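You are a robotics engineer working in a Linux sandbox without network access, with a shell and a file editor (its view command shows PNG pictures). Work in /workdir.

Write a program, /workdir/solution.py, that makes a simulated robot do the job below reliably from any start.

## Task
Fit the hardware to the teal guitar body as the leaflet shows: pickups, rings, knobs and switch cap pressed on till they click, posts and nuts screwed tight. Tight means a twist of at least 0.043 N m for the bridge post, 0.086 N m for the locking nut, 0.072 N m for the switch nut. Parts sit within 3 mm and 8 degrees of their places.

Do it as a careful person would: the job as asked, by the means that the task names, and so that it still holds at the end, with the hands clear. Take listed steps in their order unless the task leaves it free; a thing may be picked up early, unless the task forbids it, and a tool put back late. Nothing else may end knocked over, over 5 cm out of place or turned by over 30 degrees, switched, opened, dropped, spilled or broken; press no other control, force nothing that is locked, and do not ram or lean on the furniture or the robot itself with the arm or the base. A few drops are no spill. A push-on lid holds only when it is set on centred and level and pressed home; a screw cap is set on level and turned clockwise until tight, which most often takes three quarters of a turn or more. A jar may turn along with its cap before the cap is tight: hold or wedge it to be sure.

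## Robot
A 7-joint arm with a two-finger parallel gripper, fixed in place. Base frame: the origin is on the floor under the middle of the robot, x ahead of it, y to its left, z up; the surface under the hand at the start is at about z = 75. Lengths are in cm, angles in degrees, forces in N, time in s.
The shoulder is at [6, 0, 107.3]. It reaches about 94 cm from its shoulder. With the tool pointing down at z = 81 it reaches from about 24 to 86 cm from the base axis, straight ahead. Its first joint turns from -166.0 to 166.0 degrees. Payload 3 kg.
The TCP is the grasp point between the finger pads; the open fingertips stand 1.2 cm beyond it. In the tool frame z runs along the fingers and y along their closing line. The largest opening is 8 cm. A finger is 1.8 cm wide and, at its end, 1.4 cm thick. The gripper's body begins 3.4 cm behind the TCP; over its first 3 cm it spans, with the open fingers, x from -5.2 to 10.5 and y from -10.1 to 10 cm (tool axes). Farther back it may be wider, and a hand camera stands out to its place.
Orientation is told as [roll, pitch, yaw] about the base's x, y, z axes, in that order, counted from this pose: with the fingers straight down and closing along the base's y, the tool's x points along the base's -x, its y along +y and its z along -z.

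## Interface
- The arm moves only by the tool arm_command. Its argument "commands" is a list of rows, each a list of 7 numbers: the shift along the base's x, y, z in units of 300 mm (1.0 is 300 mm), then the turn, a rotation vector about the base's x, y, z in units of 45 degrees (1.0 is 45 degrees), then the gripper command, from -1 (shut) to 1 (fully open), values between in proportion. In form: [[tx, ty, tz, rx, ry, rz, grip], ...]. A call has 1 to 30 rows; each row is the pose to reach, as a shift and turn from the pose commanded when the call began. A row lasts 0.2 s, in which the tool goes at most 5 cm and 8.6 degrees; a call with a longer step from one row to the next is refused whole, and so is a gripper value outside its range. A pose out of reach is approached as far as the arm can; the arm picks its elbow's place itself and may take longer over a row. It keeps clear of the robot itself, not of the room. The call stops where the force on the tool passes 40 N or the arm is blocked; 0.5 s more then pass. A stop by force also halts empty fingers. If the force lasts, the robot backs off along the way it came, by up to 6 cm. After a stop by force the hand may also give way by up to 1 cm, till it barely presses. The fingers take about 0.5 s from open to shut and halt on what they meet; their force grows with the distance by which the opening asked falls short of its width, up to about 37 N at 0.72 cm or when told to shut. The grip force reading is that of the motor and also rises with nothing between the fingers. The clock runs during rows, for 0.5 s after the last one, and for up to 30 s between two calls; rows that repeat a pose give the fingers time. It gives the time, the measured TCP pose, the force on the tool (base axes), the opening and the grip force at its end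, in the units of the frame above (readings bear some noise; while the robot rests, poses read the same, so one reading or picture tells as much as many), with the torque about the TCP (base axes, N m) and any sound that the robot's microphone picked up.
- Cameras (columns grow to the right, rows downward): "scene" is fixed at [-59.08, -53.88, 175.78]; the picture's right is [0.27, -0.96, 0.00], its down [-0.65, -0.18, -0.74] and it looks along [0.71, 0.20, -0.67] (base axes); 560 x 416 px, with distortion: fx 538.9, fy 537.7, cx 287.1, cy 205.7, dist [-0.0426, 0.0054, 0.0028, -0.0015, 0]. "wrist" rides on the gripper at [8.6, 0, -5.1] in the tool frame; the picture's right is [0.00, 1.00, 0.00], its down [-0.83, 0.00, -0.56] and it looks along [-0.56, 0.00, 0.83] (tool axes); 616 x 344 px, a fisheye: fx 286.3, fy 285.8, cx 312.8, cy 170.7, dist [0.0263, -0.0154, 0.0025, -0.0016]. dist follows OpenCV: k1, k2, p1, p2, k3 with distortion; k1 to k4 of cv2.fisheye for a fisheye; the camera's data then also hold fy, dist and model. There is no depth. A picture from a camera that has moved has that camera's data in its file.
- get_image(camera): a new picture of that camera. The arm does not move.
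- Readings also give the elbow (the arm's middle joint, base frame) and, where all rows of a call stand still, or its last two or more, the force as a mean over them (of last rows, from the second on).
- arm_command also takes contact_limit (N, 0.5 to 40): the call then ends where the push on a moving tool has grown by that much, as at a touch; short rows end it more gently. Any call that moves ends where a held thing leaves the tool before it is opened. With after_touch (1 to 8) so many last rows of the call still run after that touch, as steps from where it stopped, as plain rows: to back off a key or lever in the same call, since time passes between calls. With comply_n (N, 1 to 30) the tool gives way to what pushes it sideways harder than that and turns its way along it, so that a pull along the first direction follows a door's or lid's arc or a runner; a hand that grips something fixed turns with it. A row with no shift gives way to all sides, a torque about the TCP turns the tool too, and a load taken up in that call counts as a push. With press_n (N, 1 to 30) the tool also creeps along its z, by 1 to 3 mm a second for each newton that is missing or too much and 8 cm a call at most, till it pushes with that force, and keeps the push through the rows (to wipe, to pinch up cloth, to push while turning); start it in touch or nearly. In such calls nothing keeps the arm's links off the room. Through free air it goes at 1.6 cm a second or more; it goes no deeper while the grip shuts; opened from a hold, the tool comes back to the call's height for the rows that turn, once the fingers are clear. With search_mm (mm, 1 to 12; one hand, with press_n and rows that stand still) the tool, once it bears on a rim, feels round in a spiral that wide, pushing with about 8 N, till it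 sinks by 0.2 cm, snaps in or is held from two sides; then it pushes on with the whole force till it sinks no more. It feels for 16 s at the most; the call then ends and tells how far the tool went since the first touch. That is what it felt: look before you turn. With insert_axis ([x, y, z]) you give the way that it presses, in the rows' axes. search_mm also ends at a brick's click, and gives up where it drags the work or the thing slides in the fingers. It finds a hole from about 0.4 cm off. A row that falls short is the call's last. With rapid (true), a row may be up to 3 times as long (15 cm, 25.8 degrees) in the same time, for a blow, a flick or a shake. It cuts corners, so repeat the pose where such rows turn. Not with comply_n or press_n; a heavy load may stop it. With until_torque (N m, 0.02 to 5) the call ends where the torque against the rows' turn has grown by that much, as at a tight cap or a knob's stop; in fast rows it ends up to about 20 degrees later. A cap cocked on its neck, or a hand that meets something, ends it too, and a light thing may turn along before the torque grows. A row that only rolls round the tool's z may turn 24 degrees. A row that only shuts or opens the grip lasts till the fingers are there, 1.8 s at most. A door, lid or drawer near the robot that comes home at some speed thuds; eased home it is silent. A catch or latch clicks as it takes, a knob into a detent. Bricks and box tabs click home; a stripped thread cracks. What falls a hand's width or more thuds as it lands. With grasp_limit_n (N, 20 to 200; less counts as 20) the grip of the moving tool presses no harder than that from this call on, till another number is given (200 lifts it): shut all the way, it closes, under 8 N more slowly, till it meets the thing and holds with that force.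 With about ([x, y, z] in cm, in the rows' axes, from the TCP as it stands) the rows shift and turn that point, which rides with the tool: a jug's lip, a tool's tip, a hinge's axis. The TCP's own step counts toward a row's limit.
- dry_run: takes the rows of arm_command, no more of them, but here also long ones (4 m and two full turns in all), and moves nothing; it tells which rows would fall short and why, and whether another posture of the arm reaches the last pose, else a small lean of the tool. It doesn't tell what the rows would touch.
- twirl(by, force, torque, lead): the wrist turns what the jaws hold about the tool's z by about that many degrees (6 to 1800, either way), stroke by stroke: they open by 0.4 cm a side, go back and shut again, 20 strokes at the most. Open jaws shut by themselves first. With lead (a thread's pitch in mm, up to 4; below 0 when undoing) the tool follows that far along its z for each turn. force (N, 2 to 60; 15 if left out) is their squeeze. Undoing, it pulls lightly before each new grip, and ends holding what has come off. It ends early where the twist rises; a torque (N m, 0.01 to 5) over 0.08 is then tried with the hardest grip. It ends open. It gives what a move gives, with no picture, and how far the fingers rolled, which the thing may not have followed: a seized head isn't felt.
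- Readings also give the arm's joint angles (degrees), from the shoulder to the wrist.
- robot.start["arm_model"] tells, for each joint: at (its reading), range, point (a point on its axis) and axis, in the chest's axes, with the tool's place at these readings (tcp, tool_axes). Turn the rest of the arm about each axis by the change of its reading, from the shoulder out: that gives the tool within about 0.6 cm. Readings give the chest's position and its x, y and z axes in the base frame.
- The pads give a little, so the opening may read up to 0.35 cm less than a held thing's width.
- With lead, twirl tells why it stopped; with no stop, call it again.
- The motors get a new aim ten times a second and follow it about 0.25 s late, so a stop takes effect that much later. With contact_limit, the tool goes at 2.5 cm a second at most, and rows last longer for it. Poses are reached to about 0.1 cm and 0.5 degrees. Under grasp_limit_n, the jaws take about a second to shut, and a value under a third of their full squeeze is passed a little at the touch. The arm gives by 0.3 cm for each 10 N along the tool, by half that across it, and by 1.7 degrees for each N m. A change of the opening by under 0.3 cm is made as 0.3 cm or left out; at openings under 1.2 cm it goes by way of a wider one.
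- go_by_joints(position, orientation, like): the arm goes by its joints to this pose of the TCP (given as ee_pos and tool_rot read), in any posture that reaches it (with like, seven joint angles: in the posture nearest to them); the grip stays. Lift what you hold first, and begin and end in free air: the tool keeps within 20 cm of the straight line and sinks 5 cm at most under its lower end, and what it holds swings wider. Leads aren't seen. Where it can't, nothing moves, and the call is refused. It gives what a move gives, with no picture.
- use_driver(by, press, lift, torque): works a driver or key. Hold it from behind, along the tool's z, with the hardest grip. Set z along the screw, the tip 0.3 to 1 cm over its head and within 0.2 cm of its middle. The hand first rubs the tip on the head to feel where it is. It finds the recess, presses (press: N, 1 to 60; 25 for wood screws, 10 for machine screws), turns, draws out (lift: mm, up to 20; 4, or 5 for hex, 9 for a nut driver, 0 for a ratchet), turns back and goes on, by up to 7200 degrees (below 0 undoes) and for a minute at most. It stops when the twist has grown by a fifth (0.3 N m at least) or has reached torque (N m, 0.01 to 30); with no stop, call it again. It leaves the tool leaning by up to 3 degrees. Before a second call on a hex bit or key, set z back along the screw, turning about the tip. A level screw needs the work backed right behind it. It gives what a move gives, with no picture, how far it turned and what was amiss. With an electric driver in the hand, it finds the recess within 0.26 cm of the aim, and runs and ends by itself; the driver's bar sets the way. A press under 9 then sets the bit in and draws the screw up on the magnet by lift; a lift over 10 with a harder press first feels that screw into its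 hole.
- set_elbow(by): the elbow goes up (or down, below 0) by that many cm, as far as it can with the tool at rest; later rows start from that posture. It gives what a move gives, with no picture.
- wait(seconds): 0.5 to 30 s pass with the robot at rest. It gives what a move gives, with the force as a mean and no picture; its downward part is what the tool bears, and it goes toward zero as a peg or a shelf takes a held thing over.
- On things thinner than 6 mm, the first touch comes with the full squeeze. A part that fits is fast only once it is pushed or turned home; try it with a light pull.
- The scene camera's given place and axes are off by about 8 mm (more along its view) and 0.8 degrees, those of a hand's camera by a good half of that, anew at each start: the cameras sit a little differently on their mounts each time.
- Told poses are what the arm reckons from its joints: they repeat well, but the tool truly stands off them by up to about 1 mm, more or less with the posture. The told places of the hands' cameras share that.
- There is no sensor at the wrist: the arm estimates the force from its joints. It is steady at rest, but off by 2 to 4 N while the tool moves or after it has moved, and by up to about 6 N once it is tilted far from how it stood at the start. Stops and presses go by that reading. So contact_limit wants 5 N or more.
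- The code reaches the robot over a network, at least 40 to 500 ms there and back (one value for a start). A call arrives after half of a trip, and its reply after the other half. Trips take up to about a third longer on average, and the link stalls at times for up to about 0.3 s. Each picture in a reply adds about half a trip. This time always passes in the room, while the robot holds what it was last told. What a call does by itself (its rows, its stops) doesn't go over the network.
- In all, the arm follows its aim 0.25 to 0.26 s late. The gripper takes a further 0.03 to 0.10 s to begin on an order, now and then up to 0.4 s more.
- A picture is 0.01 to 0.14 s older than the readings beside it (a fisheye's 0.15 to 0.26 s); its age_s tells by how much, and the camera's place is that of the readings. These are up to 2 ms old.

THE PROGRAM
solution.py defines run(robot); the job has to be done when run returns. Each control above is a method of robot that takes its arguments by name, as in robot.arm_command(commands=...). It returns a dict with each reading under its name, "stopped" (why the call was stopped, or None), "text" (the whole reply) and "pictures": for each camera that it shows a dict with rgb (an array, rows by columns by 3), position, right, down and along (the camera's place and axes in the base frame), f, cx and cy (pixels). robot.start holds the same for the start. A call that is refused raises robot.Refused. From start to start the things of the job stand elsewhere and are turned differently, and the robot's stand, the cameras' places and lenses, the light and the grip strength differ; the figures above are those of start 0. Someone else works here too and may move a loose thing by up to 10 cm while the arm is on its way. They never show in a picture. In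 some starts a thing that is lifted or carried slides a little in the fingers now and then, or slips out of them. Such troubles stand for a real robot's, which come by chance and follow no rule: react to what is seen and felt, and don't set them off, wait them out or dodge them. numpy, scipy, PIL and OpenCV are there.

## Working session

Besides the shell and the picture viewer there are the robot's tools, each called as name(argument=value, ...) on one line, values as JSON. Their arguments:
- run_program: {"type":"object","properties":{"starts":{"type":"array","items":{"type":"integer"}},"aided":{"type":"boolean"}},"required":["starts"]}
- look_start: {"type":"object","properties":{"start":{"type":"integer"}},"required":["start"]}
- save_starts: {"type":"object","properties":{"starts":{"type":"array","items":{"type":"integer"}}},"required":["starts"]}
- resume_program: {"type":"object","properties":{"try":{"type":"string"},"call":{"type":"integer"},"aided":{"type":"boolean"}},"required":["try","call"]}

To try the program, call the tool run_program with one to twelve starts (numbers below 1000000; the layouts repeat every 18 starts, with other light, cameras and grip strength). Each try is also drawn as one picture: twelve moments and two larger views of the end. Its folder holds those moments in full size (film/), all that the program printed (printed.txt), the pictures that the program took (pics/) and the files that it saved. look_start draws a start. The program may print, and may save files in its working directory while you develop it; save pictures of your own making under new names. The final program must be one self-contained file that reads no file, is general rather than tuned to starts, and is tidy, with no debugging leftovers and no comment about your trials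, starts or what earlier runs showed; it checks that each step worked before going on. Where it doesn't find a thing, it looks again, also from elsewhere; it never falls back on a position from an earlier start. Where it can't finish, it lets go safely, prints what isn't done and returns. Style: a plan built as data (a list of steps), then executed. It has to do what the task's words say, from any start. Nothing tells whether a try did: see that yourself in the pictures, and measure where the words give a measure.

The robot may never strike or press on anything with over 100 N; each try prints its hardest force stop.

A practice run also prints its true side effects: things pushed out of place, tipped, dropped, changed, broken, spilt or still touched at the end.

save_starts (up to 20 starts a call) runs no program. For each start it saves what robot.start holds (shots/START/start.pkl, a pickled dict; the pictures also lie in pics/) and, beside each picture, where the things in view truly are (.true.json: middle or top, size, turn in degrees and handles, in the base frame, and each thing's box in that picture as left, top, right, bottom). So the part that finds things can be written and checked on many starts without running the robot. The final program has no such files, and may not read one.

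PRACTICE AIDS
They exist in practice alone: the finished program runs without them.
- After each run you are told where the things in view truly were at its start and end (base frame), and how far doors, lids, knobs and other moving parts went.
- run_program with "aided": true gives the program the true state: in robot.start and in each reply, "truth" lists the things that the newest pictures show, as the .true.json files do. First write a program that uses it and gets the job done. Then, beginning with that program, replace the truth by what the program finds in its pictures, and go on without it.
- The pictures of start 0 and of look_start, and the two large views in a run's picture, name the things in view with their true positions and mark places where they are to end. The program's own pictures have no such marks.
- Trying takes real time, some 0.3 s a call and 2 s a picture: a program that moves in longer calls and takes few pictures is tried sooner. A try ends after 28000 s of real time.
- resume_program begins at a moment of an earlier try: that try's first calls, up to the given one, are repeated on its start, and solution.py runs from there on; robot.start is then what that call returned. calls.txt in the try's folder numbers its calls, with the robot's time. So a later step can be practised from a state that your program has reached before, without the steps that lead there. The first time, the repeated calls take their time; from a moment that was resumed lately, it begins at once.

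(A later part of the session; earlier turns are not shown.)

View /workdir/pics/sc0.png

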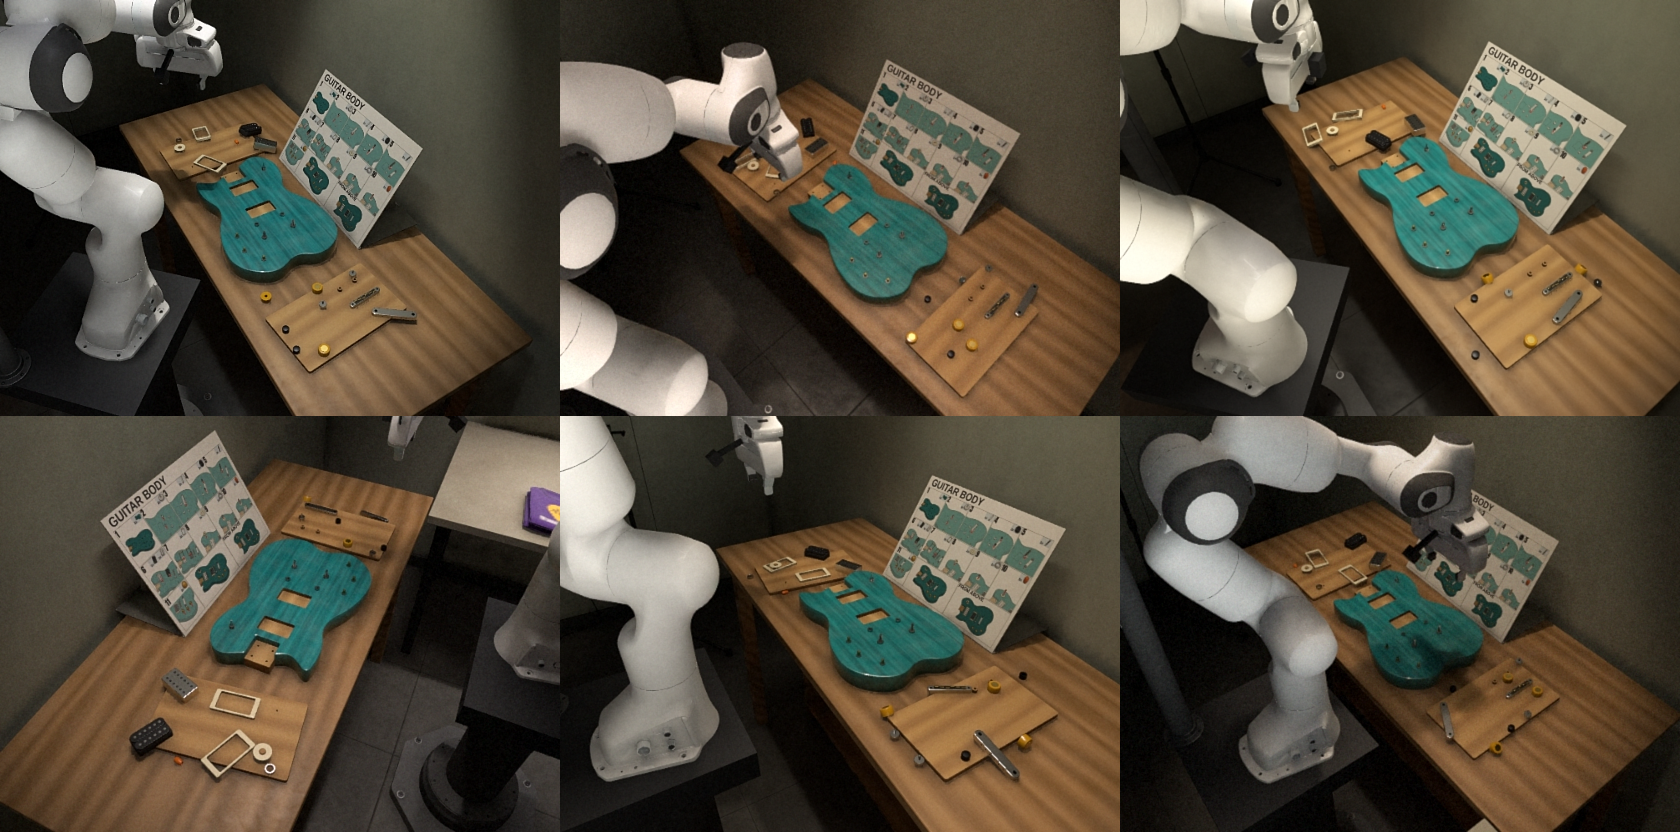

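View /workdir/pics/wr0.png

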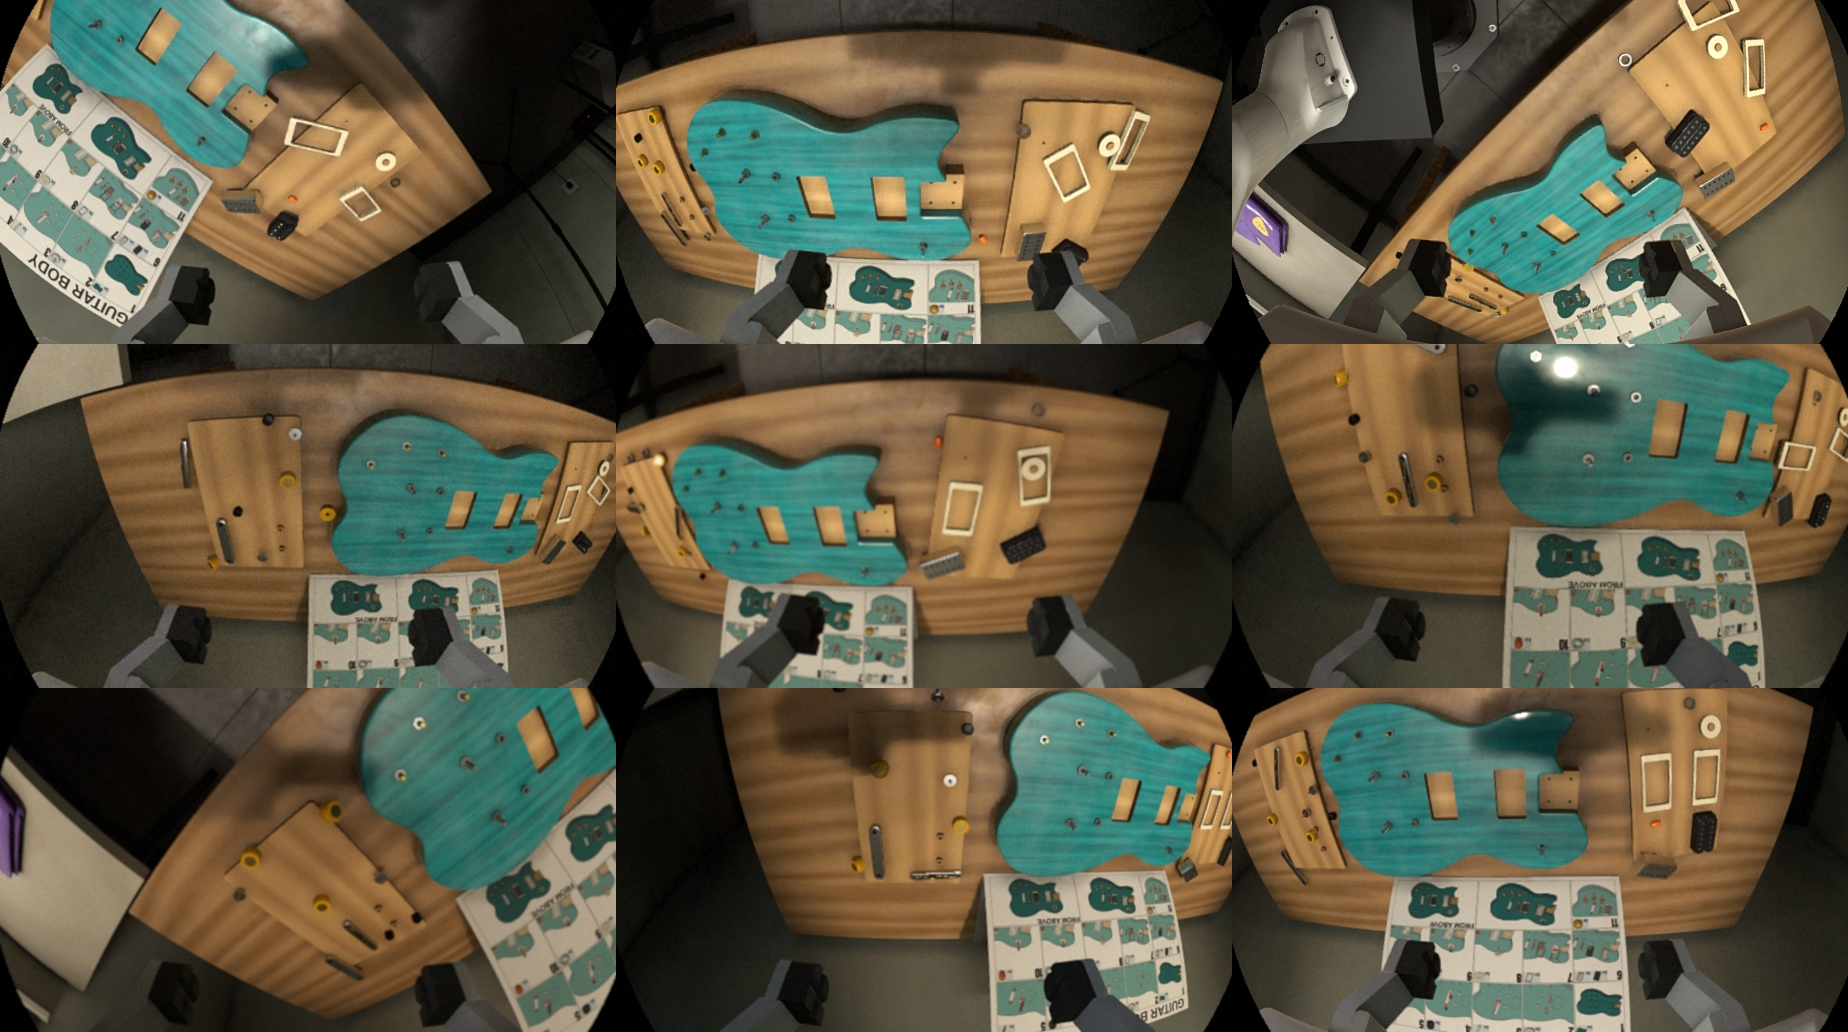

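```bash
cd /workdir; python3 -c "
import json,pickle
for i in range(18):
    seen={}
    for c in ['scene','wrist']:
        d=json.load(open(f'shots/{i}/pics/000_{c}.true.json'))
        for t in d['things']:
            seen[(t['name'],tuple(t['centre']))]=t
    s=pickle.load(open(f'shots/{i}/start.pkl','rb'))
    print('== start',i,s['ee_pos'],s['tool_rot'],s['chest position'], len(seen))
    for k,t in sorted(seen.items()):
        print('  ',t['name'][:14].ljust(14),t['centre'],'yaw',t['yaw'],'tilt',t['tilt'],t['foot_top_z'], {a:b for a,b in t.items() if a not in('name','centre','yaw','tilt','foot_top_z','box','size')} or '', t['size'] if 'body' in t['name'] else '')
"

```

```text
== start 0 [44.79, -0.94, 110.45] [0.0, -0.1, 0.0] [-0.01, 0.02, 107.3] 16
   black pickup   [75.0, -6.9, 77.2] yaw -121.0 tilt 17 [75.0, 79.4]  
   bridge         [19.4, -52.0, 76.8] yaw -129.0 tilt 0 [76.1, 77.4]  
   bridge post    [14.9, -43.2, 77.1] yaw 142.0 tilt 0 [76.1, 78.2]  
   bridge post    [25.5, -48.1, 77.1] yaw 58.0 tilt 0 [76.1, 78.2]  
   chrome pickup  [68.8, -13.6, 77.1] yaw -169.0 tilt 16 [75.0, 79.2]  
   control knob   [3.5, -45.9, 76.8] yaw -157.0 tilt 0 [76.1, 77.5]  
   control knob   [19.1, -41.0, 76.8] yaw -28.0 tilt 0 [76.1, 77.5]  
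   locking nut    [2.2, -40.3, 76.7] yaw 19.0 tilt 0 [76.1, 77.3]  
   locking nut    [6.4, -36.8, 76.7] yaw -35.0 tilt 0 [76.1, 77.3]  
   pickup ring    [56.2, -0.4, 76.5] yaw -16.0 tilt 0 [76.1, 76.8]  
   pickup ring    [70.2, 7.9, 76.3] yaw -56.0 tilt 11 [75.0, 77.6]  
   switch cap     [68.5, -4.4, 76.7] yaw -46.0 tilt 90 [76.0, 77.3]  
   switch nut     [66.1, 14.0, 75.4] yaw 113.0 tilt 180 [75.0, 75.7]  
   switch plate   [60.5, 11.0, 77.2] yaw -135.0 tilt 0 [77.1, 77.3]  
   tailpiece      [16.6, -59.1, 76.7] yaw -172.0 tilt 0 [76.1, 77.3]  
   teal guitar bo [38.9, -21.2, 78.2] yaw -135.0 tilt 0 [75.0, 81.5]  [41.4, 28.9, 6.5]
== start 1 [48.17, 22.17, 100.92] [0.0, 0.0, 0.0] [0.01, -0.01, 107.31] 16
   black pickup   [77.3, 47.5, 77.2] yaw -32.0 tilt 0 [76.1, 78.3]  
   bridge         [69.7, -29.5, 76.8] yaw -91.0 tilt 0 [76.1, 77.4]  
   bridge post    [69.8, -19.5, 75.9] yaw -144.0 tilt 38 [74.3, 77.5]  
   bridge post    [76.3, -22.4, 77.1] yaw 0.0 tilt 0 [76.1, 78.2]  
   chrome pickup  [73.3, 38.3, 77.2] yaw -87.0 tilt 0 [76.1, 78.3]  
   control knob   [49.7, -20.8, 76.8] yaw -70.0 tilt 0 [76.1, 77.5]  
   control knob   [59.4, -26.1, 76.8] yaw 50.0 tilt 0 [76.1, 77.5]  
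   locking nut    [53.1, -29.1, 76.7] yaw 69.0 tilt 0 [76.1, 77.3]  
   locking nut    [59.9, -17.0, 75.6] yaw 53.0 tilt 0 [75.0, 76.2]  
   pickup ring    [54.8, 50.2, 76.4] yaw 78.0 tilt 18 [75.0, 77.7]  
   pickup ring    [60.3, 41.3, 76.5] yaw 126.0 tilt 0 [76.1, 76.8]  
   switch cap     [73.9, 30.9, 75.5] yaw -144.0 tilt 90 [75.0, 76.1]  
   switch nut     [54.1, 33.4, 76.5] yaw -16.0 tilt 0 [76.1, 76.8]  
   switch plate   [55.1, 46.0, 77.2] yaw -87.0 tilt 0 [77.1, 77.3]  
   tailpiece      [75.7, -33.4, 76.7] yaw -82.0 tilt 0 [76.1, 77.3]  
   teal guitar bo [62.6, 7.5, 78.2] yaw -90.0 tilt 0 [75.0, 81.5]  [41.4, 28.9, 6.5]
== start 2 [4.74, 40.0, 107.85] [-0.1, 0.0, 0.0] [0.01, -0.02, 107.31] 16
   black pickup   [13.8, 62.1, 77.2] yaw -118.0 tilt 0 [76.1, 78.3]  
   bridge         [62.1, 24.2, 76.8] yaw -45.0 tilt 0 [76.1, 77.4]  
   bridge post    [51.7, 19.9, 77.1] yaw -58.0 tilt 0 [76.1, 78.2]  
   bridge post    [71.3, 26.8, 75.7] yaw 144.0 tilt 125 [74.3, 77.1]  
   chrome pickup  [22.7, 70.6, 77.2] yaw -143.0 tilt 0 [76.1, 78.3]  
   control knob   [47.0, 23.1, 76.3] yaw -124.0 tilt 41 [74.8, 77.9]  
   control knob   [56.4, 9.8, 76.8] yaw -54.0 tilt 0 [76.1, 77.5]  
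   locking nut    [44.7, 17.4, 76.7] yaw -75.0 tilt 0 [76.1, 77.3]  
   locking nut    [46.1, 5.7, 75.6] yaw 152.0 tilt 0 [75.0, 76.2]  
   pickup ring    [-5.8, 62.4, 76.1] yaw 30.0 tilt 13 [75.0, 77.3]  
   pickup ring    [1.9, 72.6, 76.3] yaw -78.0 tilt 13 [75.0, 77.7]  
   switch cap     [11.8, 78.2, 76.7] yaw 32.0 tilt 90 [76.0, 77.3]  
   switch nut     [3.5, 50.9, 75.3] yaw 6.0 tilt 0 [75.0, 75.7]  
   switch plate   [-0.2, 64.1, 77.2] yaw -44.0 tilt 0 [77.1, 77.3]  
   tailpiece      [64.0, 18.9, 76.7] yaw 146.0 tilt 0 [76.1, 77.2]  
   teal guitar bo [31.8, 42.5, 78.2] yaw -45.0 tilt 0 [75.0, 81.5]  [41.4, 28.9, 6.5]
== start 3 [43.64, -11.03, 108.93] [0.0, 0.0, -0.1] [-0.01, 0.02, 107.31] 16
   black pickup   [67.6, 54.5, 77.2] yaw 154.0 tilt 0 [76.1, 78.3]  
   bridge         [51.4, -31.0, 75.6] yaw -24.0 tilt 90 [75.0, 76.3]  
   bridge post    [46.7, -13.5, 77.1] yaw 168.0 tilt 0 [76.1, 78.2]  
   bridge post    [69.4, -20.2, 77.1] yaw -133.0 tilt 0 [76.1, 78.2]  
   chrome pickup  [68.9, 42.7, 77.2] yaw -108.0 tilt 0 [76.1, 78.3]  
   control knob   [53.9, -14.8, 76.8] yaw -145.0 tilt 0 [76.1, 77.5]  
   control knob   [71.9, -30.3, 76.3] yaw 159.0 tilt 33 [74.8, 77.7]  
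   locking nut    [44.7, -17.1, 76.7] yaw 14.0 tilt 0 [76.1, 77.3]  
   locking nut    [59.6, -23.2, 76.7] yaw 89.0 tilt 0 [76.1, 77.3]  
   pickup ring    [53.4, 51.3, 76.5] yaw 159.0 tilt 0 [76.1, 76.8]  
   pickup ring    [57.2, 41.6, 76.5] yaw -81.0 tilt 0 [76.1, 76.8]  
   switch cap     [61.1, 55.9, 75.5] yaw 78.0 tilt 90 [74.8, 76.3]  
   switch nut     [45.4, 51.0, 76.5] yaw -107.0 tilt 0 [76.1, 76.8]  
   switch plate   [47.8, 48.8, 77.2] yaw -81.0 tilt 0 [77.1, 77.3]  
   tailpiece      [66.0, -26.4, 76.7] yaw -90.0 tilt 0 [76.1, 77.2]  
   teal guitar bo [57.6, 12.5, 78.2] yaw -90.0 tilt 0 [75.0, 81.5]  [41.4, 28.9, 6.5]
== start 4 [36.92, 31.42, 106.18] [-0.1, 0.1, 0.1] [-0.0, 0.0, 107.31] 16
   black pickup   [57.7, 47.0, 77.2] yaw -147.0 tilt 0 [76.1, 78.3]  
   bridge         [53.9, -18.9, 76.8] yaw -120.0 tilt 0 [76.1, 77.4]  
   bridge post    [38.7, -22.4, 76.0] yaw -2.0 tilt 0 [75.0, 77.0]  
   bridge post    [39.0, -29.2, 76.0] yaw 58.0 tilt 0 [75.0, 77.0]  
   chrome pickup  [61.2, 33.9, 77.2] yaw 25.0 tilt 0 [76.1, 78.3]  
   control knob   [57.1, -35.5, 76.2] yaw 4.0 tilt 90 [74.7, 77.7]  
   control knob   [61.9, -22.8, 76.8] yaw 11.0 tilt 0 [76.1, 77.5]  
   locking nut    [45.8, -32.9, 76.7] yaw 87.0 tilt 0 [76.1, 77.3]  
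   locking nut    [70.7, -22.4, 75.6] yaw 51.0 tilt 180 [75.0, 76.2]  
   pickup ring    [45.5, 46.6, 76.5] yaw 102.0 tilt 0 [76.1, 76.8]  
   pickup ring    [51.2, 36.4, 76.5] yaw -96.0 tilt 0 [76.1, 76.8]  
   switch cap     [41.1, 32.9, 75.5] yaw -88.0 tilt 90 [74.9, 76.2]  
   switch nut     [36.2, 46.0, 75.4] yaw 88.0 tilt 180 [75.0, 75.7]  
   switch plate   [44.0, 45.9, 77.2] yaw -96.0 tilt 0 [77.1, 77.3]  
   tailpiece      [50.5, -35.1, 76.6] yaw 4.0 tilt 12 [75.0, 78.1]  
   teal guitar bo [52.6, 7.5, 78.2] yaw -90.0 tilt 0 [75.0, 81.5]  [41.4, 28.9, 6.5]
== start 5 [42.05, -2.91, 106.07] [0.1, 0.0, 0.1] [-0.0, 0.01, 107.3] 16
   black pickup   [54.7, 53.4, 77.2] yaw 103.0 tilt 0 [76.1, 78.3]  
   bridge         [51.0, -21.8, 76.8] yaw -90.0 tilt 0 [76.1, 77.4]  
   bridge post    [46.8, -28.3, 77.1] yaw -157.0 tilt 0 [76.1, 78.2]  
   bridge post    [57.4, -15.6, 77.1] yaw -113.0 tilt 0 [76.1, 78.1]  
   chrome pickup  [54.0, 40.0, 77.2] yaw 125.0 tilt 0 [76.1, 78.3]  
   control knob   [51.2, -17.8, 76.8] yaw 50.0 tilt 0 [76.1, 77.5]  
   control knob   [53.6, -25.1, 76.8] yaw 98.0 tilt 0 [76.1, 77.5]  
   locking nut    [39.2, -11.5, 75.6] yaw 56.0 tilt 0 [75.0, 76.2]  
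   locking nut    [41.1, -28.7, 76.7] yaw 101.0 tilt 0 [76.1, 77.3]  
   pickup ring    [40.3, 53.5, 76.5] yaw -10.0 tilt 0 [76.1, 76.8]  
   pickup ring    [44.5, 39.8, 76.5] yaw -178.0 tilt 0 [76.1, 76.8]  
   switch cap     [33.6, 55.3, 75.5] yaw 89.0 tilt 90 [75.0, 76.1]  
   switch nut     [33.5, 40.8, 76.5] yaw 151.0 tilt 0 [76.1, 76.8]  
   switch plate   [34.9, 50.3, 77.2] yaw -89.0 tilt 0 [77.1, 77.3]  
   tailpiece      [31.2, -18.3, 76.7] yaw -31.0 tilt 0 [76.1, 77.2]  
   teal guitar bo [42.6, 12.5, 78.2] yaw -90.0 tilt 0 [75.0, 81.5]  [41.4, 28.9, 6.5]
== start 6 [45.4, 17.11, 101.61] [0.0, 0.0, 0.0] [0.01, 0.0, 107.29] 16
   black pickup   [19.5, 81.4, 77.2] yaw 38.0 tilt 0 [76.1, 78.3]  
   bridge         [71.1, 24.9, 76.8] yaw -48.0 tilt 0 [76.1, 77.4]  
   bridge post    [59.4, 26.2, 77.1] yaw -14.0 tilt 0 [76.1, 78.2]  
   bridge post    [62.5, 7.3, 77.1] yaw 97.0 tilt 0 [76.1, 78.1]  
   chrome pickup  [29.6, 72.1, 77.2] yaw 77.0 tilt 0 [76.1, 78.3]  
   control knob   [56.4, 9.8, 76.8] yaw -38.0 tilt 0 [76.1, 77.5]  
   control knob   [64.0, 18.6, 76.8] yaw -127.0 tilt 0 [76.1, 77.5]  
   locking nut    [67.5, 33.2, 76.7] yaw -89.0 tilt 0 [76.1, 77.3]  
   locking nut    [71.2, 29.5, 76.7] yaw -66.0 tilt 0 [76.1, 77.3]  
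   pickup ring    [8.8, 73.1, 76.3] yaw -70.0 tilt 15 [75.0, 77.6]  
   pickup ring    [20.8, 64.8, 76.5] yaw 76.0 tilt 0 [76.1, 76.8]  
   switch cap     [6.3, 59.6, 76.7] yaw 39.0 tilt 90 [76.0, 77.3]  
   switch nut     [11.9, 61.9, 76.5] yaw 65.0 tilt 0 [76.1, 76.8]  
   switch plate   [7.3, 65.8, 77.2] yaw -48.0 tilt 0 [77.1, 77.3]  
   tailpiece      [80.0, 23.2, 76.7] yaw 134.0 tilt 0 [76.1, 77.3]  
   teal guitar bo [38.9, 42.5, 78.2] yaw -45.0 tilt 0 [75.0, 81.5]  [41.4, 28.9, 6.5]
== start 7 [47.78, -17.48, 110.22] [0.0, -0.1, 0.0] [0.0, -0.01, 107.31] 16
   black pickup   [62.8, 54.7, 76.7] yaw 96.0 tilt 23 [75.0, 78.5]  
   bridge         [68.2, -16.8, 76.8] yaw -177.0 tilt 0 [76.1, 77.4]  
   bridge post    [40.4, -16.8, 75.7] yaw -50.0 tilt 125 [74.1, 77.3]  
   bridge post    [51.8, -15.0, 77.1] yaw 75.0 tilt 0 [76.1, 78.2]  
   chrome pickup  [68.0, 40.4, 77.1] yaw 144.0 tilt 17 [75.0, 79.2]  
   control knob   [50.1, -24.5, 76.8] yaw 83.0 tilt 0 [76.1, 77.5]  
   control knob   [58.8, -13.2, 76.8] yaw -133.0 tilt 0 [76.1, 77.5]  
   locking nut    [38.6, -29.5, 75.6] yaw 113.0 tilt 0 [75.0, 76.2]  
   locking nut    [44.7, -12.9, 76.7] yaw 179.0 tilt 0 [76.1, 77.3]  
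   pickup ring    [52.3, 48.3, 76.5] yaw -86.0 tilt 0 [76.1, 76.8]  
   pickup ring    [52.9, 40.0, 76.5] yaw -86.0 tilt 0 [76.1, 76.8]  
   switch cap     [40.3, 40.2, 76.7] yaw 49.0 tilt 90 [76.0, 77.3]  
   switch nut     [39.2, 49.0, 76.5] yaw -22.0 tilt 0 [76.1, 76.8]  
   switch plate   [44.2, 48.1, 77.2] yaw -86.0 tilt 0 [77.1, 77.3]  
   tailpiece      [63.8, -26.1, 76.7] yaw -91.0 tilt 0 [76.1, 77.2]  
   teal guitar bo [52.6, 12.5, 78.2] yaw -90.0 tilt 0 [75.0, 81.5]  [41.4, 28.9, 6.5]
== start 8 [37.25, 11.33, 109.85] [0.0, 0.0, 0.1] [-0.0, -0.0, 107.3] 16
   black pickup   [49.1, 38.5, 77.2] yaw -79.0 tilt 0 [76.1, 78.3]  
   bridge         [34.8, -36.8, 76.8] yaw -112.0 tilt 0 [76.1, 77.4]  
   bridge post    [40.1, -28.3, 77.1] yaw -20.0 tilt 0 [76.1, 78.2]  
   bridge post    [44.3, -32.1, 77.1] yaw 155.0 tilt 0 [76.1, 78.2]  
   chrome pickup  [56.2, 31.1, 77.1] yaw 163.0 tilt 19 [75.0, 79.2]  
   control knob   [44.8, -44.0, 76.8] yaw 56.0 tilt 0 [76.1, 77.5]  
   control knob   [49.2, -33.0, 76.8] yaw 171.0 tilt 0 [76.1, 77.5]  
   locking nut    [32.3, -45.5, 75.6] yaw 66.0 tilt 0 [75.0, 76.2]  
   locking nut    [45.9, -26.4, 75.8] yaw -178.0 tilt 90 [74.6, 76.9]  
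   pickup ring    [39.7, 36.6, 76.5] yaw -79.0 tilt 0 [76.1, 76.8]  
   pickup ring    [41.3, 28.4, 76.5] yaw -79.0 tilt 0 [76.1, 76.8]  
   switch cap     [48.1, 29.4, 76.7] yaw 16.0 tilt 90 [76.0, 77.3]  
   switch nut     [28.9, 31.7, 76.5] yaw -112.0 tilt 0 [76.1, 76.8]  
   switch plate   [31.7, 35.3, 77.2] yaw -79.0 tilt 0 [77.1, 77.3]  
   tailpiece      [57.8, -45.2, 75.5] yaw 111.0 tilt 0 [75.0, 76.1]  
   teal guitar bo [42.6, -2.5, 78.2] yaw -90.0 tilt 0 [75.0, 81.5]  [41.4, 28.9, 6.5]
== start 9 [30.84, 38.49, 110.06] [-0.1, 0.0, 0.0] [0.0, 0.0, 107.31] 16
   black pickup   [58.6, 44.2, 77.2] yaw -94.0 tilt 0 [76.1, 78.3]  
   bridge         [53.5, -23.8, 76.8] yaw 57.0 tilt 0 [76.1, 77.4]  
   bridge post    [43.4, -20.5, 77.1] yaw -56.0 tilt 0 [76.1, 78.2]  
   bridge post    [48.6, -35.3, 76.0] yaw 162.0 tilt 0 [75.0, 77.0]  
   chrome pickup  [61.8, 34.0, 77.2] yaw 168.0 tilt 0 [76.1, 78.3]  
   control knob   [37.1, -16.9, 76.3] yaw -109.0 tilt 40 [74.8, 77.8]  
   control knob   [41.5, -29.3, 76.8] yaw -58.0 tilt 0 [76.1, 77.5]  
   locking nut    [40.6, -35.1, 75.6] yaw -128.0 tilt 0 [75.0, 76.2]  
   locking nut    [53.5, -14.9, 75.6] yaw -83.0 tilt 180 [75.0, 76.2]  
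   pickup ring    [42.4, 35.3, 76.5] yaw 116.0 tilt 0 [76.1, 76.8]  
   pickup ring    [52.2, 34.4, 76.5] yaw -4.0 tilt 0 [76.1, 76.8]  
   switch cap     [33.5, 42.7, 75.5] yaw -105.0 tilt 90 [75.0, 76.1]  
   switch nut     [57.6, 49.5, 75.9] yaw -6.0 tilt 90 [74.8, 77.0]  
   switch plate   [41.0, 45.6, 77.2] yaw -94.0 tilt 0 [77.1, 77.3]  
   tailpiece      [59.4, -33.8, 76.7] yaw -17.0 tilt 0 [76.1, 77.3]  
   teal guitar bo [47.6, 7.5, 78.2] yaw -90.0 tilt 0 [75.0, 81.5]  [41.4, 28.9, 6.5]
== start 10 [51.71, -8.44, 103.04] [-0.2, 0.0, -0.2] [-0.0, 0.01, 107.31] 16
   black pickup   [63.5, 53.4, 77.0] yaw 108.0 tilt 19 [75.0, 79.1]  
   bridge         [40.3, -29.7, 76.7] yaw 151.0 tilt 15 [75.0, 78.4]  
   bridge post    [33.4, -16.1, 76.0] yaw 130.0 tilt 0 [75.0, 77.0]  
   bridge post    [63.5, -13.2, 76.0] yaw -46.0 tilt 0 [75.0, 77.0]  
   chrome pickup  [39.6, 54.8, 76.8] yaw -10.0 tilt 27 [75.0, 78.6]  
   control knob   [40.7, -22.4, 76.8] yaw -5.0 tilt 0 [76.1, 77.5]  
   control knob   [58.4, -30.2, 76.3] yaw -108.0 tilt 38 [74.8, 77.8]  
   locking nut    [38.8, -15.2, 76.7] yaw -106.0 tilt 0 [76.1, 77.3]  
   locking nut    [56.0, -15.9, 76.7] yaw 10.0 tilt 0 [76.1, 77.3]  
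   pickup ring    [52.6, 54.4, 76.5] yaw -170.0 tilt 0 [76.1, 76.8]  
   pickup ring    [62.4, 41.3, 76.5] yaw -100.0 tilt 0 [76.1, 76.8]  
   switch cap     [39.5, 43.8, 76.7] yaw 119.0 tilt 90 [76.0, 77.3]  
   switch nut     [48.6, 39.1, 76.5] yaw -1.0 tilt 0 [76.1, 76.8]  
   switch plate   [45.9, 52.0, 77.2] yaw -100.0 tilt 0 [77.1, 77.3]  
   tailpiece      [47.7, -11.2, 75.5] yaw 92.0 tilt 0 [75.0, 76.1]  
   teal guitar bo [47.6, 12.5, 78.2] yaw -90.0 tilt 0 [75.0, 81.5]  [41.4, 28.9, 6.5]
== start 11 [33.85, -34.8, 104.16] [0.0, 0.0, 0.1] [0.01, 0.01, 107.3] 16
   black pickup   [59.7, 4.9, 77.0] yaw 67.0 tilt 15 [75.0, 79.1]  
   bridge         [35.9, -50.5, 75.6] yaw -108.0 tilt 90 [75.0, 76.3]  
   bridge post    [8.3, -48.1, 77.1] yaw 87.0 tilt 0 [76.1, 78.2]  
   bridge post    [24.4, -43.5, 77.1] yaw 124.0 tilt 0 [76.1, 78.2]  
   chrome pickup  [81.5, -13.2, 77.2] yaw 29.0 tilt 0 [76.1, 78.3]  
   control knob   [19.9, -41.9, 76.8] yaw -58.0 tilt 0 [76.1, 77.5]  
   control knob   [20.6, -50.2, 76.8] yaw 19.0 tilt 0 [76.1, 77.5]  
   locking nut    [14.9, -53.8, 76.7] yaw 81.0 tilt 0 [76.1, 77.3]  
   locking nut    [25.2, -68.2, 75.6] yaw -81.0 tilt 0 [75.0, 76.2]  
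   pickup ring    [73.6, 2.4, 76.5] yaw -127.0 tilt 0 [76.1, 76.8]  
   pickup ring    [73.8, -8.7, 76.5] yaw -49.0 tilt 0 [76.1, 76.8]  
   switch cap     [65.9, 10.5, 76.7] yaw 154.0 tilt 90 [76.0, 77.3]  
   switch nut     [65.8, -7.2, 75.9] yaw -47.0 tilt 45 [74.8, 76.9]  
   switch plate   [69.2, 7.0, 77.2] yaw -126.0 tilt 0 [77.1, 77.3]  
   tailpiece      [24.5, -61.8, 76.7] yaw -135.0 tilt 0 [76.1, 77.2]  
   teal guitar bo [46.0, -28.3, 78.2] yaw -135.0 tilt 0 [75.0, 81.5]  [41.4, 28.9, 6.5]
== start 12 [26.89, 41.68, 102.01] [0.1, -0.1, 0.1] [0.03, -0.01, 107.31] 16
   black pickup   [16.5, 78.3, 77.1] yaw 4.0 tilt 16 [75.0, 79.2]  
   bridge         [65.6, 20.6, 76.8] yaw -45.0 tilt 0 [76.1, 77.4]  
   bridge post    [58.0, 29.3, 75.7] yaw 37.0 tilt 125 [74.3, 77.1]  
   bridge post    [63.4, 11.2, 77.1] yaw 53.0 tilt 0 [76.1, 78.2]  
   chrome pickup  [24.5, 65.1, 77.2] yaw 100.0 tilt 0 [76.1, 78.3]  
   control knob   [47.0, 12.7, 76.8] yaw -123.0 tilt 0 [76.1, 77.5]  
   control knob   [61.5, 4.8, 76.3] yaw 54.0 tilt 40 [74.8, 77.8]  
   locking nut    [54.0, 23.5, 75.6] yaw 96.0 tilt 0 [75.0, 76.2]  
   locking nut    [58.8, 10.7, 76.7] yaw 163.0 tilt 0 [76.1, 77.3]  
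   pickup ring    [9.1, 65.3, 76.5] yaw -48.0 tilt 0 [76.1, 76.8]  
   pickup ring    [14.7, 59.1, 76.5] yaw -48.0 tilt 0 [76.1, 76.8]  
   switch cap     [6.3, 55.6, 76.7] yaw 68.0 tilt 90 [76.0, 77.3]  
   switch nut     [2.0, 56.5, 76.5] yaw 2.0 tilt 0 [76.1, 76.8]  
   switch plate   [2.9, 60.1, 77.2] yaw -48.0 tilt 0 [77.1, 77.3]  
   tailpiece      [69.2, 13.5, 76.7] yaw -109.0 tilt 13 [75.0, 78.3]  
   teal guitar bo [35.4, 38.9, 78.2] yaw -45.0 tilt 0 [75.0, 81.5]  [41.4, 28.9, 6.5]
== start 13 [39.88, -5.37, 102.73] [0.0, 0.0, 0.0] [0.02, -0.01, 107.28] 16
   black pickup   [67.1, 59.6, 77.0] yaw 57.0 tilt 17 [75.0, 79.0]  
   bridge         [67.9, -5.0, 75.6] yaw 92.0 tilt 180 [75.0, 76.3]  
   bridge post    [37.0, -20.5, 75.7] yaw -130.0 tilt 125 [74.1, 77.3]  
   bridge post    [49.1, -6.9, 75.9] yaw 28.0 tilt 46 [74.4, 77.5]  
   chrome pickup  [66.3, 46.8, 77.2] yaw -43.0 tilt 0 [76.1, 78.3]  
   control knob   [40.7, -7.9, 76.8] yaw 44.0 tilt 0 [76.1, 77.6]  
   control knob   [53.3, -11.6, 76.8] yaw -68.0 tilt 0 [76.1, 77.5]  
   locking nut    [48.8, -25.3, 75.6] yaw -153.0 tilt 0 [75.0, 76.2]  
   locking nut    [56.9, -6.7, 75.6] yaw -5.0 tilt 0 [75.0, 76.2]  
   pickup ring    [54.1, 58.1, 76.5] yaw 160.0 tilt 0 [76.1, 76.8]  
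   pickup ring    [55.4, 45.3, 76.5] yaw -164.0 tilt 0 [76.1, 76.8]  
   switch cap     [49.4, 49.9, 76.7] yaw -75.0 tilt 90 [76.1, 77.2]  
   switch nut     [45.7, 42.4, 75.4] yaw 68.0 tilt 180 [75.0, 75.7]  
   switch plate   [47.8, 57.3, 77.2] yaw -97.0 tilt 0 [77.1, 77.3]  
   tailpiece      [61.0, -21.4, 76.7] yaw -90.0 tilt 0 [76.1, 77.2]  
   teal guitar bo [52.6, 17.5, 78.2] yaw -90.0 tilt 0 [75.0, 81.5]  [41.4, 28.9, 6.5]
== start 14 [37.73, -17.61, 101.09] [0.0, 0.0, 0.0] [-0.0, -0.0, 107.29] 16
   black pickup   [58.1, 43.2, 77.1] yaw -107.0 tilt 17 [75.0, 79.3]  
   bridge         [57.0, -33.2, 76.6] yaw 146.0 tilt 22 [75.0, 78.2]  
   bridge post    [45.8, -32.9, 77.1] yaw -179.0 tilt 0 [76.1, 78.2]  
   bridge post    [51.0, -18.7, 75.9] yaw 14.0 tilt 37 [74.4, 77.3]  
   chrome pickup  [52.7, 36.8, 77.2] yaw -90.0 tilt 0 [76.1, 78.3]  
   control knob   [40.9, -28.1, 76.8] yaw 178.0 tilt 0 [76.1, 77.5]  
   control knob   [44.2, -18.7, 76.3] yaw -110.0 tilt 43 [74.8, 77.9]  
   locking nut    [41.8, -34.2, 76.7] yaw 170.0 tilt 0 [76.1, 77.3]  
   locking nut    [50.5, -35.4, 76.7] yaw 58.0 tilt 0 [76.1, 77.3]  
   pickup ring    [43.1, 36.8, 76.5] yaw -90.0 tilt 0 [76.1, 76.8]  
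   pickup ring    [43.1, 45.2, 76.5] yaw -90.0 tilt 0 [76.1, 76.8]  
   switch cap     [50.4, 43.7, 76.7] yaw -83.0 tilt 90 [76.0, 77.3]  
   switch nut     [40.3, 50.3, 75.3] yaw 89.0 tilt 0 [75.0, 75.7]  
   switch plate   [35.0, 45.5, 77.2] yaw -90.0 tilt 0 [77.1, 77.3]  
   tailpiece      [29.3, -22.1, 76.7] yaw -140.0 tilt 0 [76.1, 77.3]  
   teal guitar bo [42.6, 7.5, 78.2] yaw -90.0 tilt 0 [75.0, 81.5]  [41.4, 28.9, 6.5]
== start 15 [28.81, 40.64, 102.2] [0.0, 0.0, 0.0] [0.01, -0.02, 107.29] 16
   black pickup   [63.3, 49.4, 77.1] yaw 94.0 tilt 17 [75.0, 79.3]  
   bridge         [45.5, -12.8, 76.8] yaw -95.0 tilt 0 [76.1, 77.4]  
   bridge post    [56.3, -12.1, 75.7] yaw -3.0 tilt 125 [74.3, 77.1]  
   bridge post    [56.8, -24.5, 77.1] yaw 170.0 tilt 0 [76.1, 78.2]  
   chrome pickup  [58.2, 38.8, 77.2] yaw -82.0 tilt 0 [76.1, 78.3]  
   control knob   [37.0, -19.6, 76.8] yaw -70.0 tilt 0 [76.1, 77.5]  
   control knob   [42.4, -29.4, 76.3] yaw -152.0 tilt 40 [74.6, 78.0]  
   locking nut    [46.2, -24.7, 76.7] yaw 98.0 tilt 0 [76.1, 77.3]  
   locking nut    [63.2, -12.8, 75.6] yaw -117.0 tilt 180 [75.0, 76.2]  
   pickup ring    [38.3, 48.0, 76.5] yaw -93.0 tilt 0 [76.1, 76.8]  
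   pickup ring    [48.0, 40.0, 76.5] yaw -92.0 tilt 0 [76.1, 76.8]  
   switch cap     [41.2, 36.8, 76.7] yaw -1.0 tilt 90 [76.1, 77.2]  
   switch nut     [36.6, 53.4, 75.9] yaw -17.0 tilt 48 [74.8, 77.0]  
   switch plate   [40.1, 48.9, 77.2] yaw -92.0 tilt 0 [77.1, 77.3]  
   tailpiece      [55.3, -29.4, 76.7] yaw -107.0 tilt 0 [76.1, 77.2]  
   teal guitar bo [47.6, 12.5, 78.2] yaw -90.0 tilt 0 [75.0, 81.5]  [41.4, 28.9, 6.5]
== start 16 [42.41, -18.73, 109.38] [0.2, -0.5, -0.3] [-0.0, -0.01, 107.31] 16
   black pickup   [64.0, 49.5, 77.2] yaw 36.0 tilt 0 [76.1, 78.3]  
   bridge         [43.1, -30.0, 75.6] yaw 90.0 tilt 0 [75.0, 76.3]  
   bridge post    [36.5, -21.2, 75.7] yaw -162.0 tilt 125 [74.3, 77.1]  
   bridge post    [52.0, -29.0, 77.1] yaw 16.0 tilt 0 [76.1, 78.2]  
   chrome pickup  [64.0, 38.6, 77.2] yaw -92.0 tilt 0 [76.1, 78.3]  
   control knob   [39.8, -16.1, 76.8] yaw 162.0 tilt 0 [76.1, 77.5]  
   control knob   [44.9, -11.9, 76.4] yaw 117.0 tilt 45 [74.8, 78.0]  
   locking nut    [42.0, -27.2, 76.7] yaw 101.0 tilt 0 [76.1, 77.3]  
   locking nut    [54.9, -21.5, 76.7] yaw -149.0 tilt 0 [76.1, 77.3]  
   pickup ring    [52.1, 49.2, 76.5] yaw -87.0 tilt 0 [76.1, 76.8]  
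   pickup ring    [52.5, 40.9, 76.5] yaw -87.0 tilt 0 [76.1, 76.8]  
   switch cap     [39.8, 51.8, 76.7] yaw -131.0 tilt 90 [76.1, 77.2]  
   switch nut     [51.2, 55.0, 75.3] yaw 173.0 tilt 0 [75.0, 75.7]  
   switch plate   [44.0, 49.2, 77.2] yaw -87.0 tilt 0 [77.1, 77.3]  
   tailpiece      [62.5, -30.6, 76.4] yaw -159.0 tilt 11 [75.0, 77.9]  
   teal guitar bo [52.6, 12.5, 78.2] yaw -90.0 tilt 0 [75.0, 81.5]  [41.4, 28.9, 6.5]
== start 17 [52.03, -16.01, 110.99] [0.0, 0.0, -0.1] [-0.01, -0.01, 107.3] 16
   black pickup   [58.2, 49.5, 77.2] yaw -92.0 tilt 0 [76.1, 78.3]  
   bridge         [61.3, -20.6, 76.8] yaw -97.0 tilt 0 [76.1, 77.4]  
   bridge post    [35.8, -28.0, 76.0] yaw 53.0 tilt 0 [75.0, 77.0]  
   bridge post    [52.3, -22.9, 77.1] yaw -36.0 tilt 0 [76.1, 78.2]  
   chrome pickup  [40.5, 36.5, 76.8] yaw -95.0 tilt 25 [75.0, 78.7]  
   control knob   [39.4, -11.9, 76.3] yaw -174.0 tilt 90 [74.8, 77.7]  
   control knob   [46.1, -15.0, 76.8] yaw -116.0 tilt 0 [76.1, 77.5]  
   locking nut    [33.6, -15.7, 75.6] yaw -40.0 tilt 0 [75.0, 76.2]  
   locking nut    [44.4, -20.5, 76.7] yaw -43.0 tilt 0 [76.1, 77.3]  
   pickup ring    [34.7, 45.2, 76.5] yaw -115.0 tilt 13 [75.0, 77.9]  
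   pickup ring    [50.1, 40.4, 76.5] yaw 6.0 tilt 0 [76.1, 76.8]  
   switch cap     [42.5, 45.4, 76.7] yaw 3.0 tilt 90 [76.0, 77.3]  
   switch nut     [59.2, 54.2, 75.9] yaw -20.0 tilt 49 [74.8, 77.1]  
   switch plate   [40.5, 50.4, 77.2] yaw -92.0 tilt 0 [77.1, 77.3]  
   tailpiece      [56.6, -29.6, 76.3] yaw 65.0 tilt 15 [75.0, 77.7]  
   teal guitar bo [47.6, 12.5, 78.2] yaw -90.0 tilt 0 [75.0, 81.5]  [41.4, 28.9, 6.5]
```

look_start(start=3)

```text
t: 0.0
ee_pos: [43.64, -11.03, 108.93]
tool_rot: [0.0, 0.0, -0.1]
ft_force: [0.0, 0.0, 0.0]
torque: [0.0, 0.0, 0.0]
grip_width: 8.0
grip_force: 0.1
joint angles: [-15.2, -28.3, -1.0, 144.3, -0.5, 64.0, -15.8]
elbow: [-1.5, 1.89, 138.99]
chest position: [-0.01, 0.02, 107.31]
chest axes: [[1.0, 0.0, 0.0], [0.0, 1.0, 0.0], [0.0, 0.0, 1.0]]
pictures: runs/002_start3/pics/000_scene.png, runs/002_start3/pics/000_wrist.png
```

```bash
cd /workdir; python3 -c "
import json,pickle
for i in range(18):
    s=pickle.load(open(f'shots/{i}/start.pkl','rb'))
    w=s['pictures']['wrist']; c=s['pictures']['scene']
    print(i,s['joint angles'],w['rgb'].shape,w['f'],w['cx'],w['cy'],w['dist'],(w['position']-s['ee_pos']).round(2),w['along'].round(3),'|',c['rgb'].shape,c['position'],c['f'])
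"

```

```text
0 [-1.4, -29.8, 0.0, 143.2, 0.0, 66.5, -1.5] (344, 616, 3) 286.3 312.8 170.7 [ 0.0263 -0.0154  0.0025 -0.0016] [-8.5  -0.07  5.11] [ 0.564  0.    -0.826] | (416, 560, 3) [-59.08 -53.88 175.78] 538.9
1 [27.6, -7.7, 0.1, 137.2, 0.0, 50.4, 27.7] (344, 616, 3) 286.3 312.8 170.7 [ 0.0263 -0.0154  0.0025 -0.0016] [-8.7   0.08  5.09] [ 0.562 -0.001 -0.827] | (416, 560, 3) [ 16.87 -37.12 168.73] 430.2
2 [66.1, -28.6, 23.6, 143.9, 12.4, 63.3, 81.5] (344, 616, 3) 286.3 312.8 170.7 [ 0.0263 -0.0154  0.0025 -0.0016] [-8.54  0.04  5.05] [ 0.562 -0.001 -0.827] | (416, 560, 3) [ 39.9  -31.01 159.96] 450.9
3 [-15.2, -28.3, -1.0, 144.3, -0.5, 64.0, -15.8] (344, 616, 3) 286.3 312.8 170.7 [ 0.0263 -0.0154  0.0025 -0.0016] [-8.71 -0.04  5.07] [ 0.562 -0.    -0.828] | (416, 560, 3) [ 28.25  85.05 156.1 ] 487.7
4 [45.5, -17.7, 0.0, 139.2, 0.0, 58.7, 45.4] (344, 616, 3) 286.3 312.8 170.7 [ 0.0263 -0.0154  0.0025 -0.0016] [-8.62  0.06  5.09] [ 0.561  0.    -0.828] | (416, 560, 3) [  3.22 -68.7  139.24] 464.0
5 [-3.2, -32.8, -1.4, 152.1, -0.8, 60.7, -4.0] (344, 616, 3) 286.3 312.8 170.7 [ 0.0263 -0.0154  0.0025 -0.0016] [-8.65  0.06  5.08] [ 0.564  0.002 -0.826] | (416, 560, 3) [-22.3  -72.17 174.62] 538.9
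6 [22.5, -16.3, 1.0, 145.1, 0.4, 51.2, 23.2] (344, 616, 3) 286.3 312.8 170.7 [ 0.0263 -0.0154  0.0025 -0.0016] [-8.58  0.1   5.08] [ 0.563 -0.    -0.826] | (416, 560, 3) [-47.59  49.51 145.94] 538.9
7 [-3.7, -18.6, -17.5, 133.0, -6.1, 64.8, -17.7] (344, 616, 3) 286.3 312.8 170.7 [ 0.0263 -0.0154  0.0025 -0.0016] [-8.54 -0.05  5.08] [ 0.563 -0.002 -0.826] | (416, 560, 3) [  4.92 -50.03 156.28] 445.5
8 [27.2, -41.0, -6.3, 151.7, -4.4, 69.1, 23.9] (344, 616, 3) 286.3 312.8 170.7 [ 0.0263 -0.0154  0.0025 -0.0016] [-8.75  0.    5.09] [ 0.563  0.    -0.827] | (416, 560, 3) [ -1.27  61.47 155.73] 538.9
9 [62.6, -16.7, -5.1, 132.3, -1.6, 64.5, 58.5] (344, 616, 3) 286.3 312.8 170.7 [ 0.0263 -0.0154  0.0025 -0.0016] [-8.5   0.03  5.09] [ 0.562 -0.    -0.827] | (416, 560, 3) [ 15.38 -72.77 141.11] 428.0
10 [9.5, -12.0, -19.5, 137.7, -5.1, 53.8, -6.3] (344, 616, 3) 286.3 312.8 170.7 [ 0.0263 -0.0154  0.0025 -0.0016] [-8.57 -0.05  5.09] [ 0.561 -0.003 -0.828] | (416, 560, 3) [ -2.27  60.09 162.75] 498.5
11 [10.5, -29.9, -57.9, 138.8, -28.7, 61.4, -29.1] (344, 616, 3) 286.3 312.8 170.7 [ 0.0263 -0.0154  0.0025 -0.0016] [-8.66 -0.09  5.1 ] [ 0.562  0.    -0.827] | (416, 560, 3) [ 47.92  53.55 154.3 ] 504.0
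12 [62.9, -10.3, 0.5, 138.3, 0.1, 51.9, 63.3] (344, 616, 3) 286.3 312.8 170.7 [ 0.0263 -0.0154  0.0025 -0.0016] [-8.57 -0.1   5.07] [ 0.563  0.002 -0.826] | (416, 560, 3) [ 52.3  -47.09 149.62] 475.5
13 [-7.8, -34.2, -1.2, 158.2, -0.8, 56.0, -8.3] (344, 616, 3) 286.3 312.8 170.7 [ 0.0263 -0.0154  0.0025 -0.0016] [-8.65 -0.07  5.08] [ 0.563 -0.    -0.826] | (416, 560, 3) [-11.74  80.32 140.82] 520.4
14 [-12.0, -29.7, -17.3, 156.4, -10.7, 52.7, -20.7] (344, 616, 3) 286.3 312.8 170.7 [ 0.0263 -0.0154  0.0025 -0.0016] [-8.48 -0.05  5.04] [ 0.563 -0.001 -0.827] | (416, 560, 3) [ -5.42  62.41 157.67] 474.3
15 [60.2, -10.5, 0.5, 138.2, 0.1, 52.2, 60.6] (344, 616, 3) 286.3 312.8 170.7 [ 0.0263 -0.0154  0.0025 -0.0016] [-8.74  0.08  5.01] [ 0.563 -0.    -0.827] | (416, 560, 3) [ 14.97 -57.4  155.04] 400.3
16 [-16.0, -25.8, -10.3, 141.3, -4.5, 63.9, -23.1] (344, 616, 3) 286.3 312.8 170.7 [ 0.0263 -0.0154  0.0025 -0.0016] [-8.57  0.01  5.  ] [ 0.569  0.001 -0.822] | (416, 560, 3) [-13.84  68.01 143.82] 537.6
17 [10.2, -13.5, -27.4, 126.1, -6.8, 66.2, -13.7] (344, 616, 3) 286.3 312.8 170.7 [ 0.0263 -0.0154  0.0025 -0.0016] [-8.67  0.09  5.11] [ 0.563 -0.001 -0.826] | (416, 560, 3) [ -5.26  77.44 144.47] 462.6
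```

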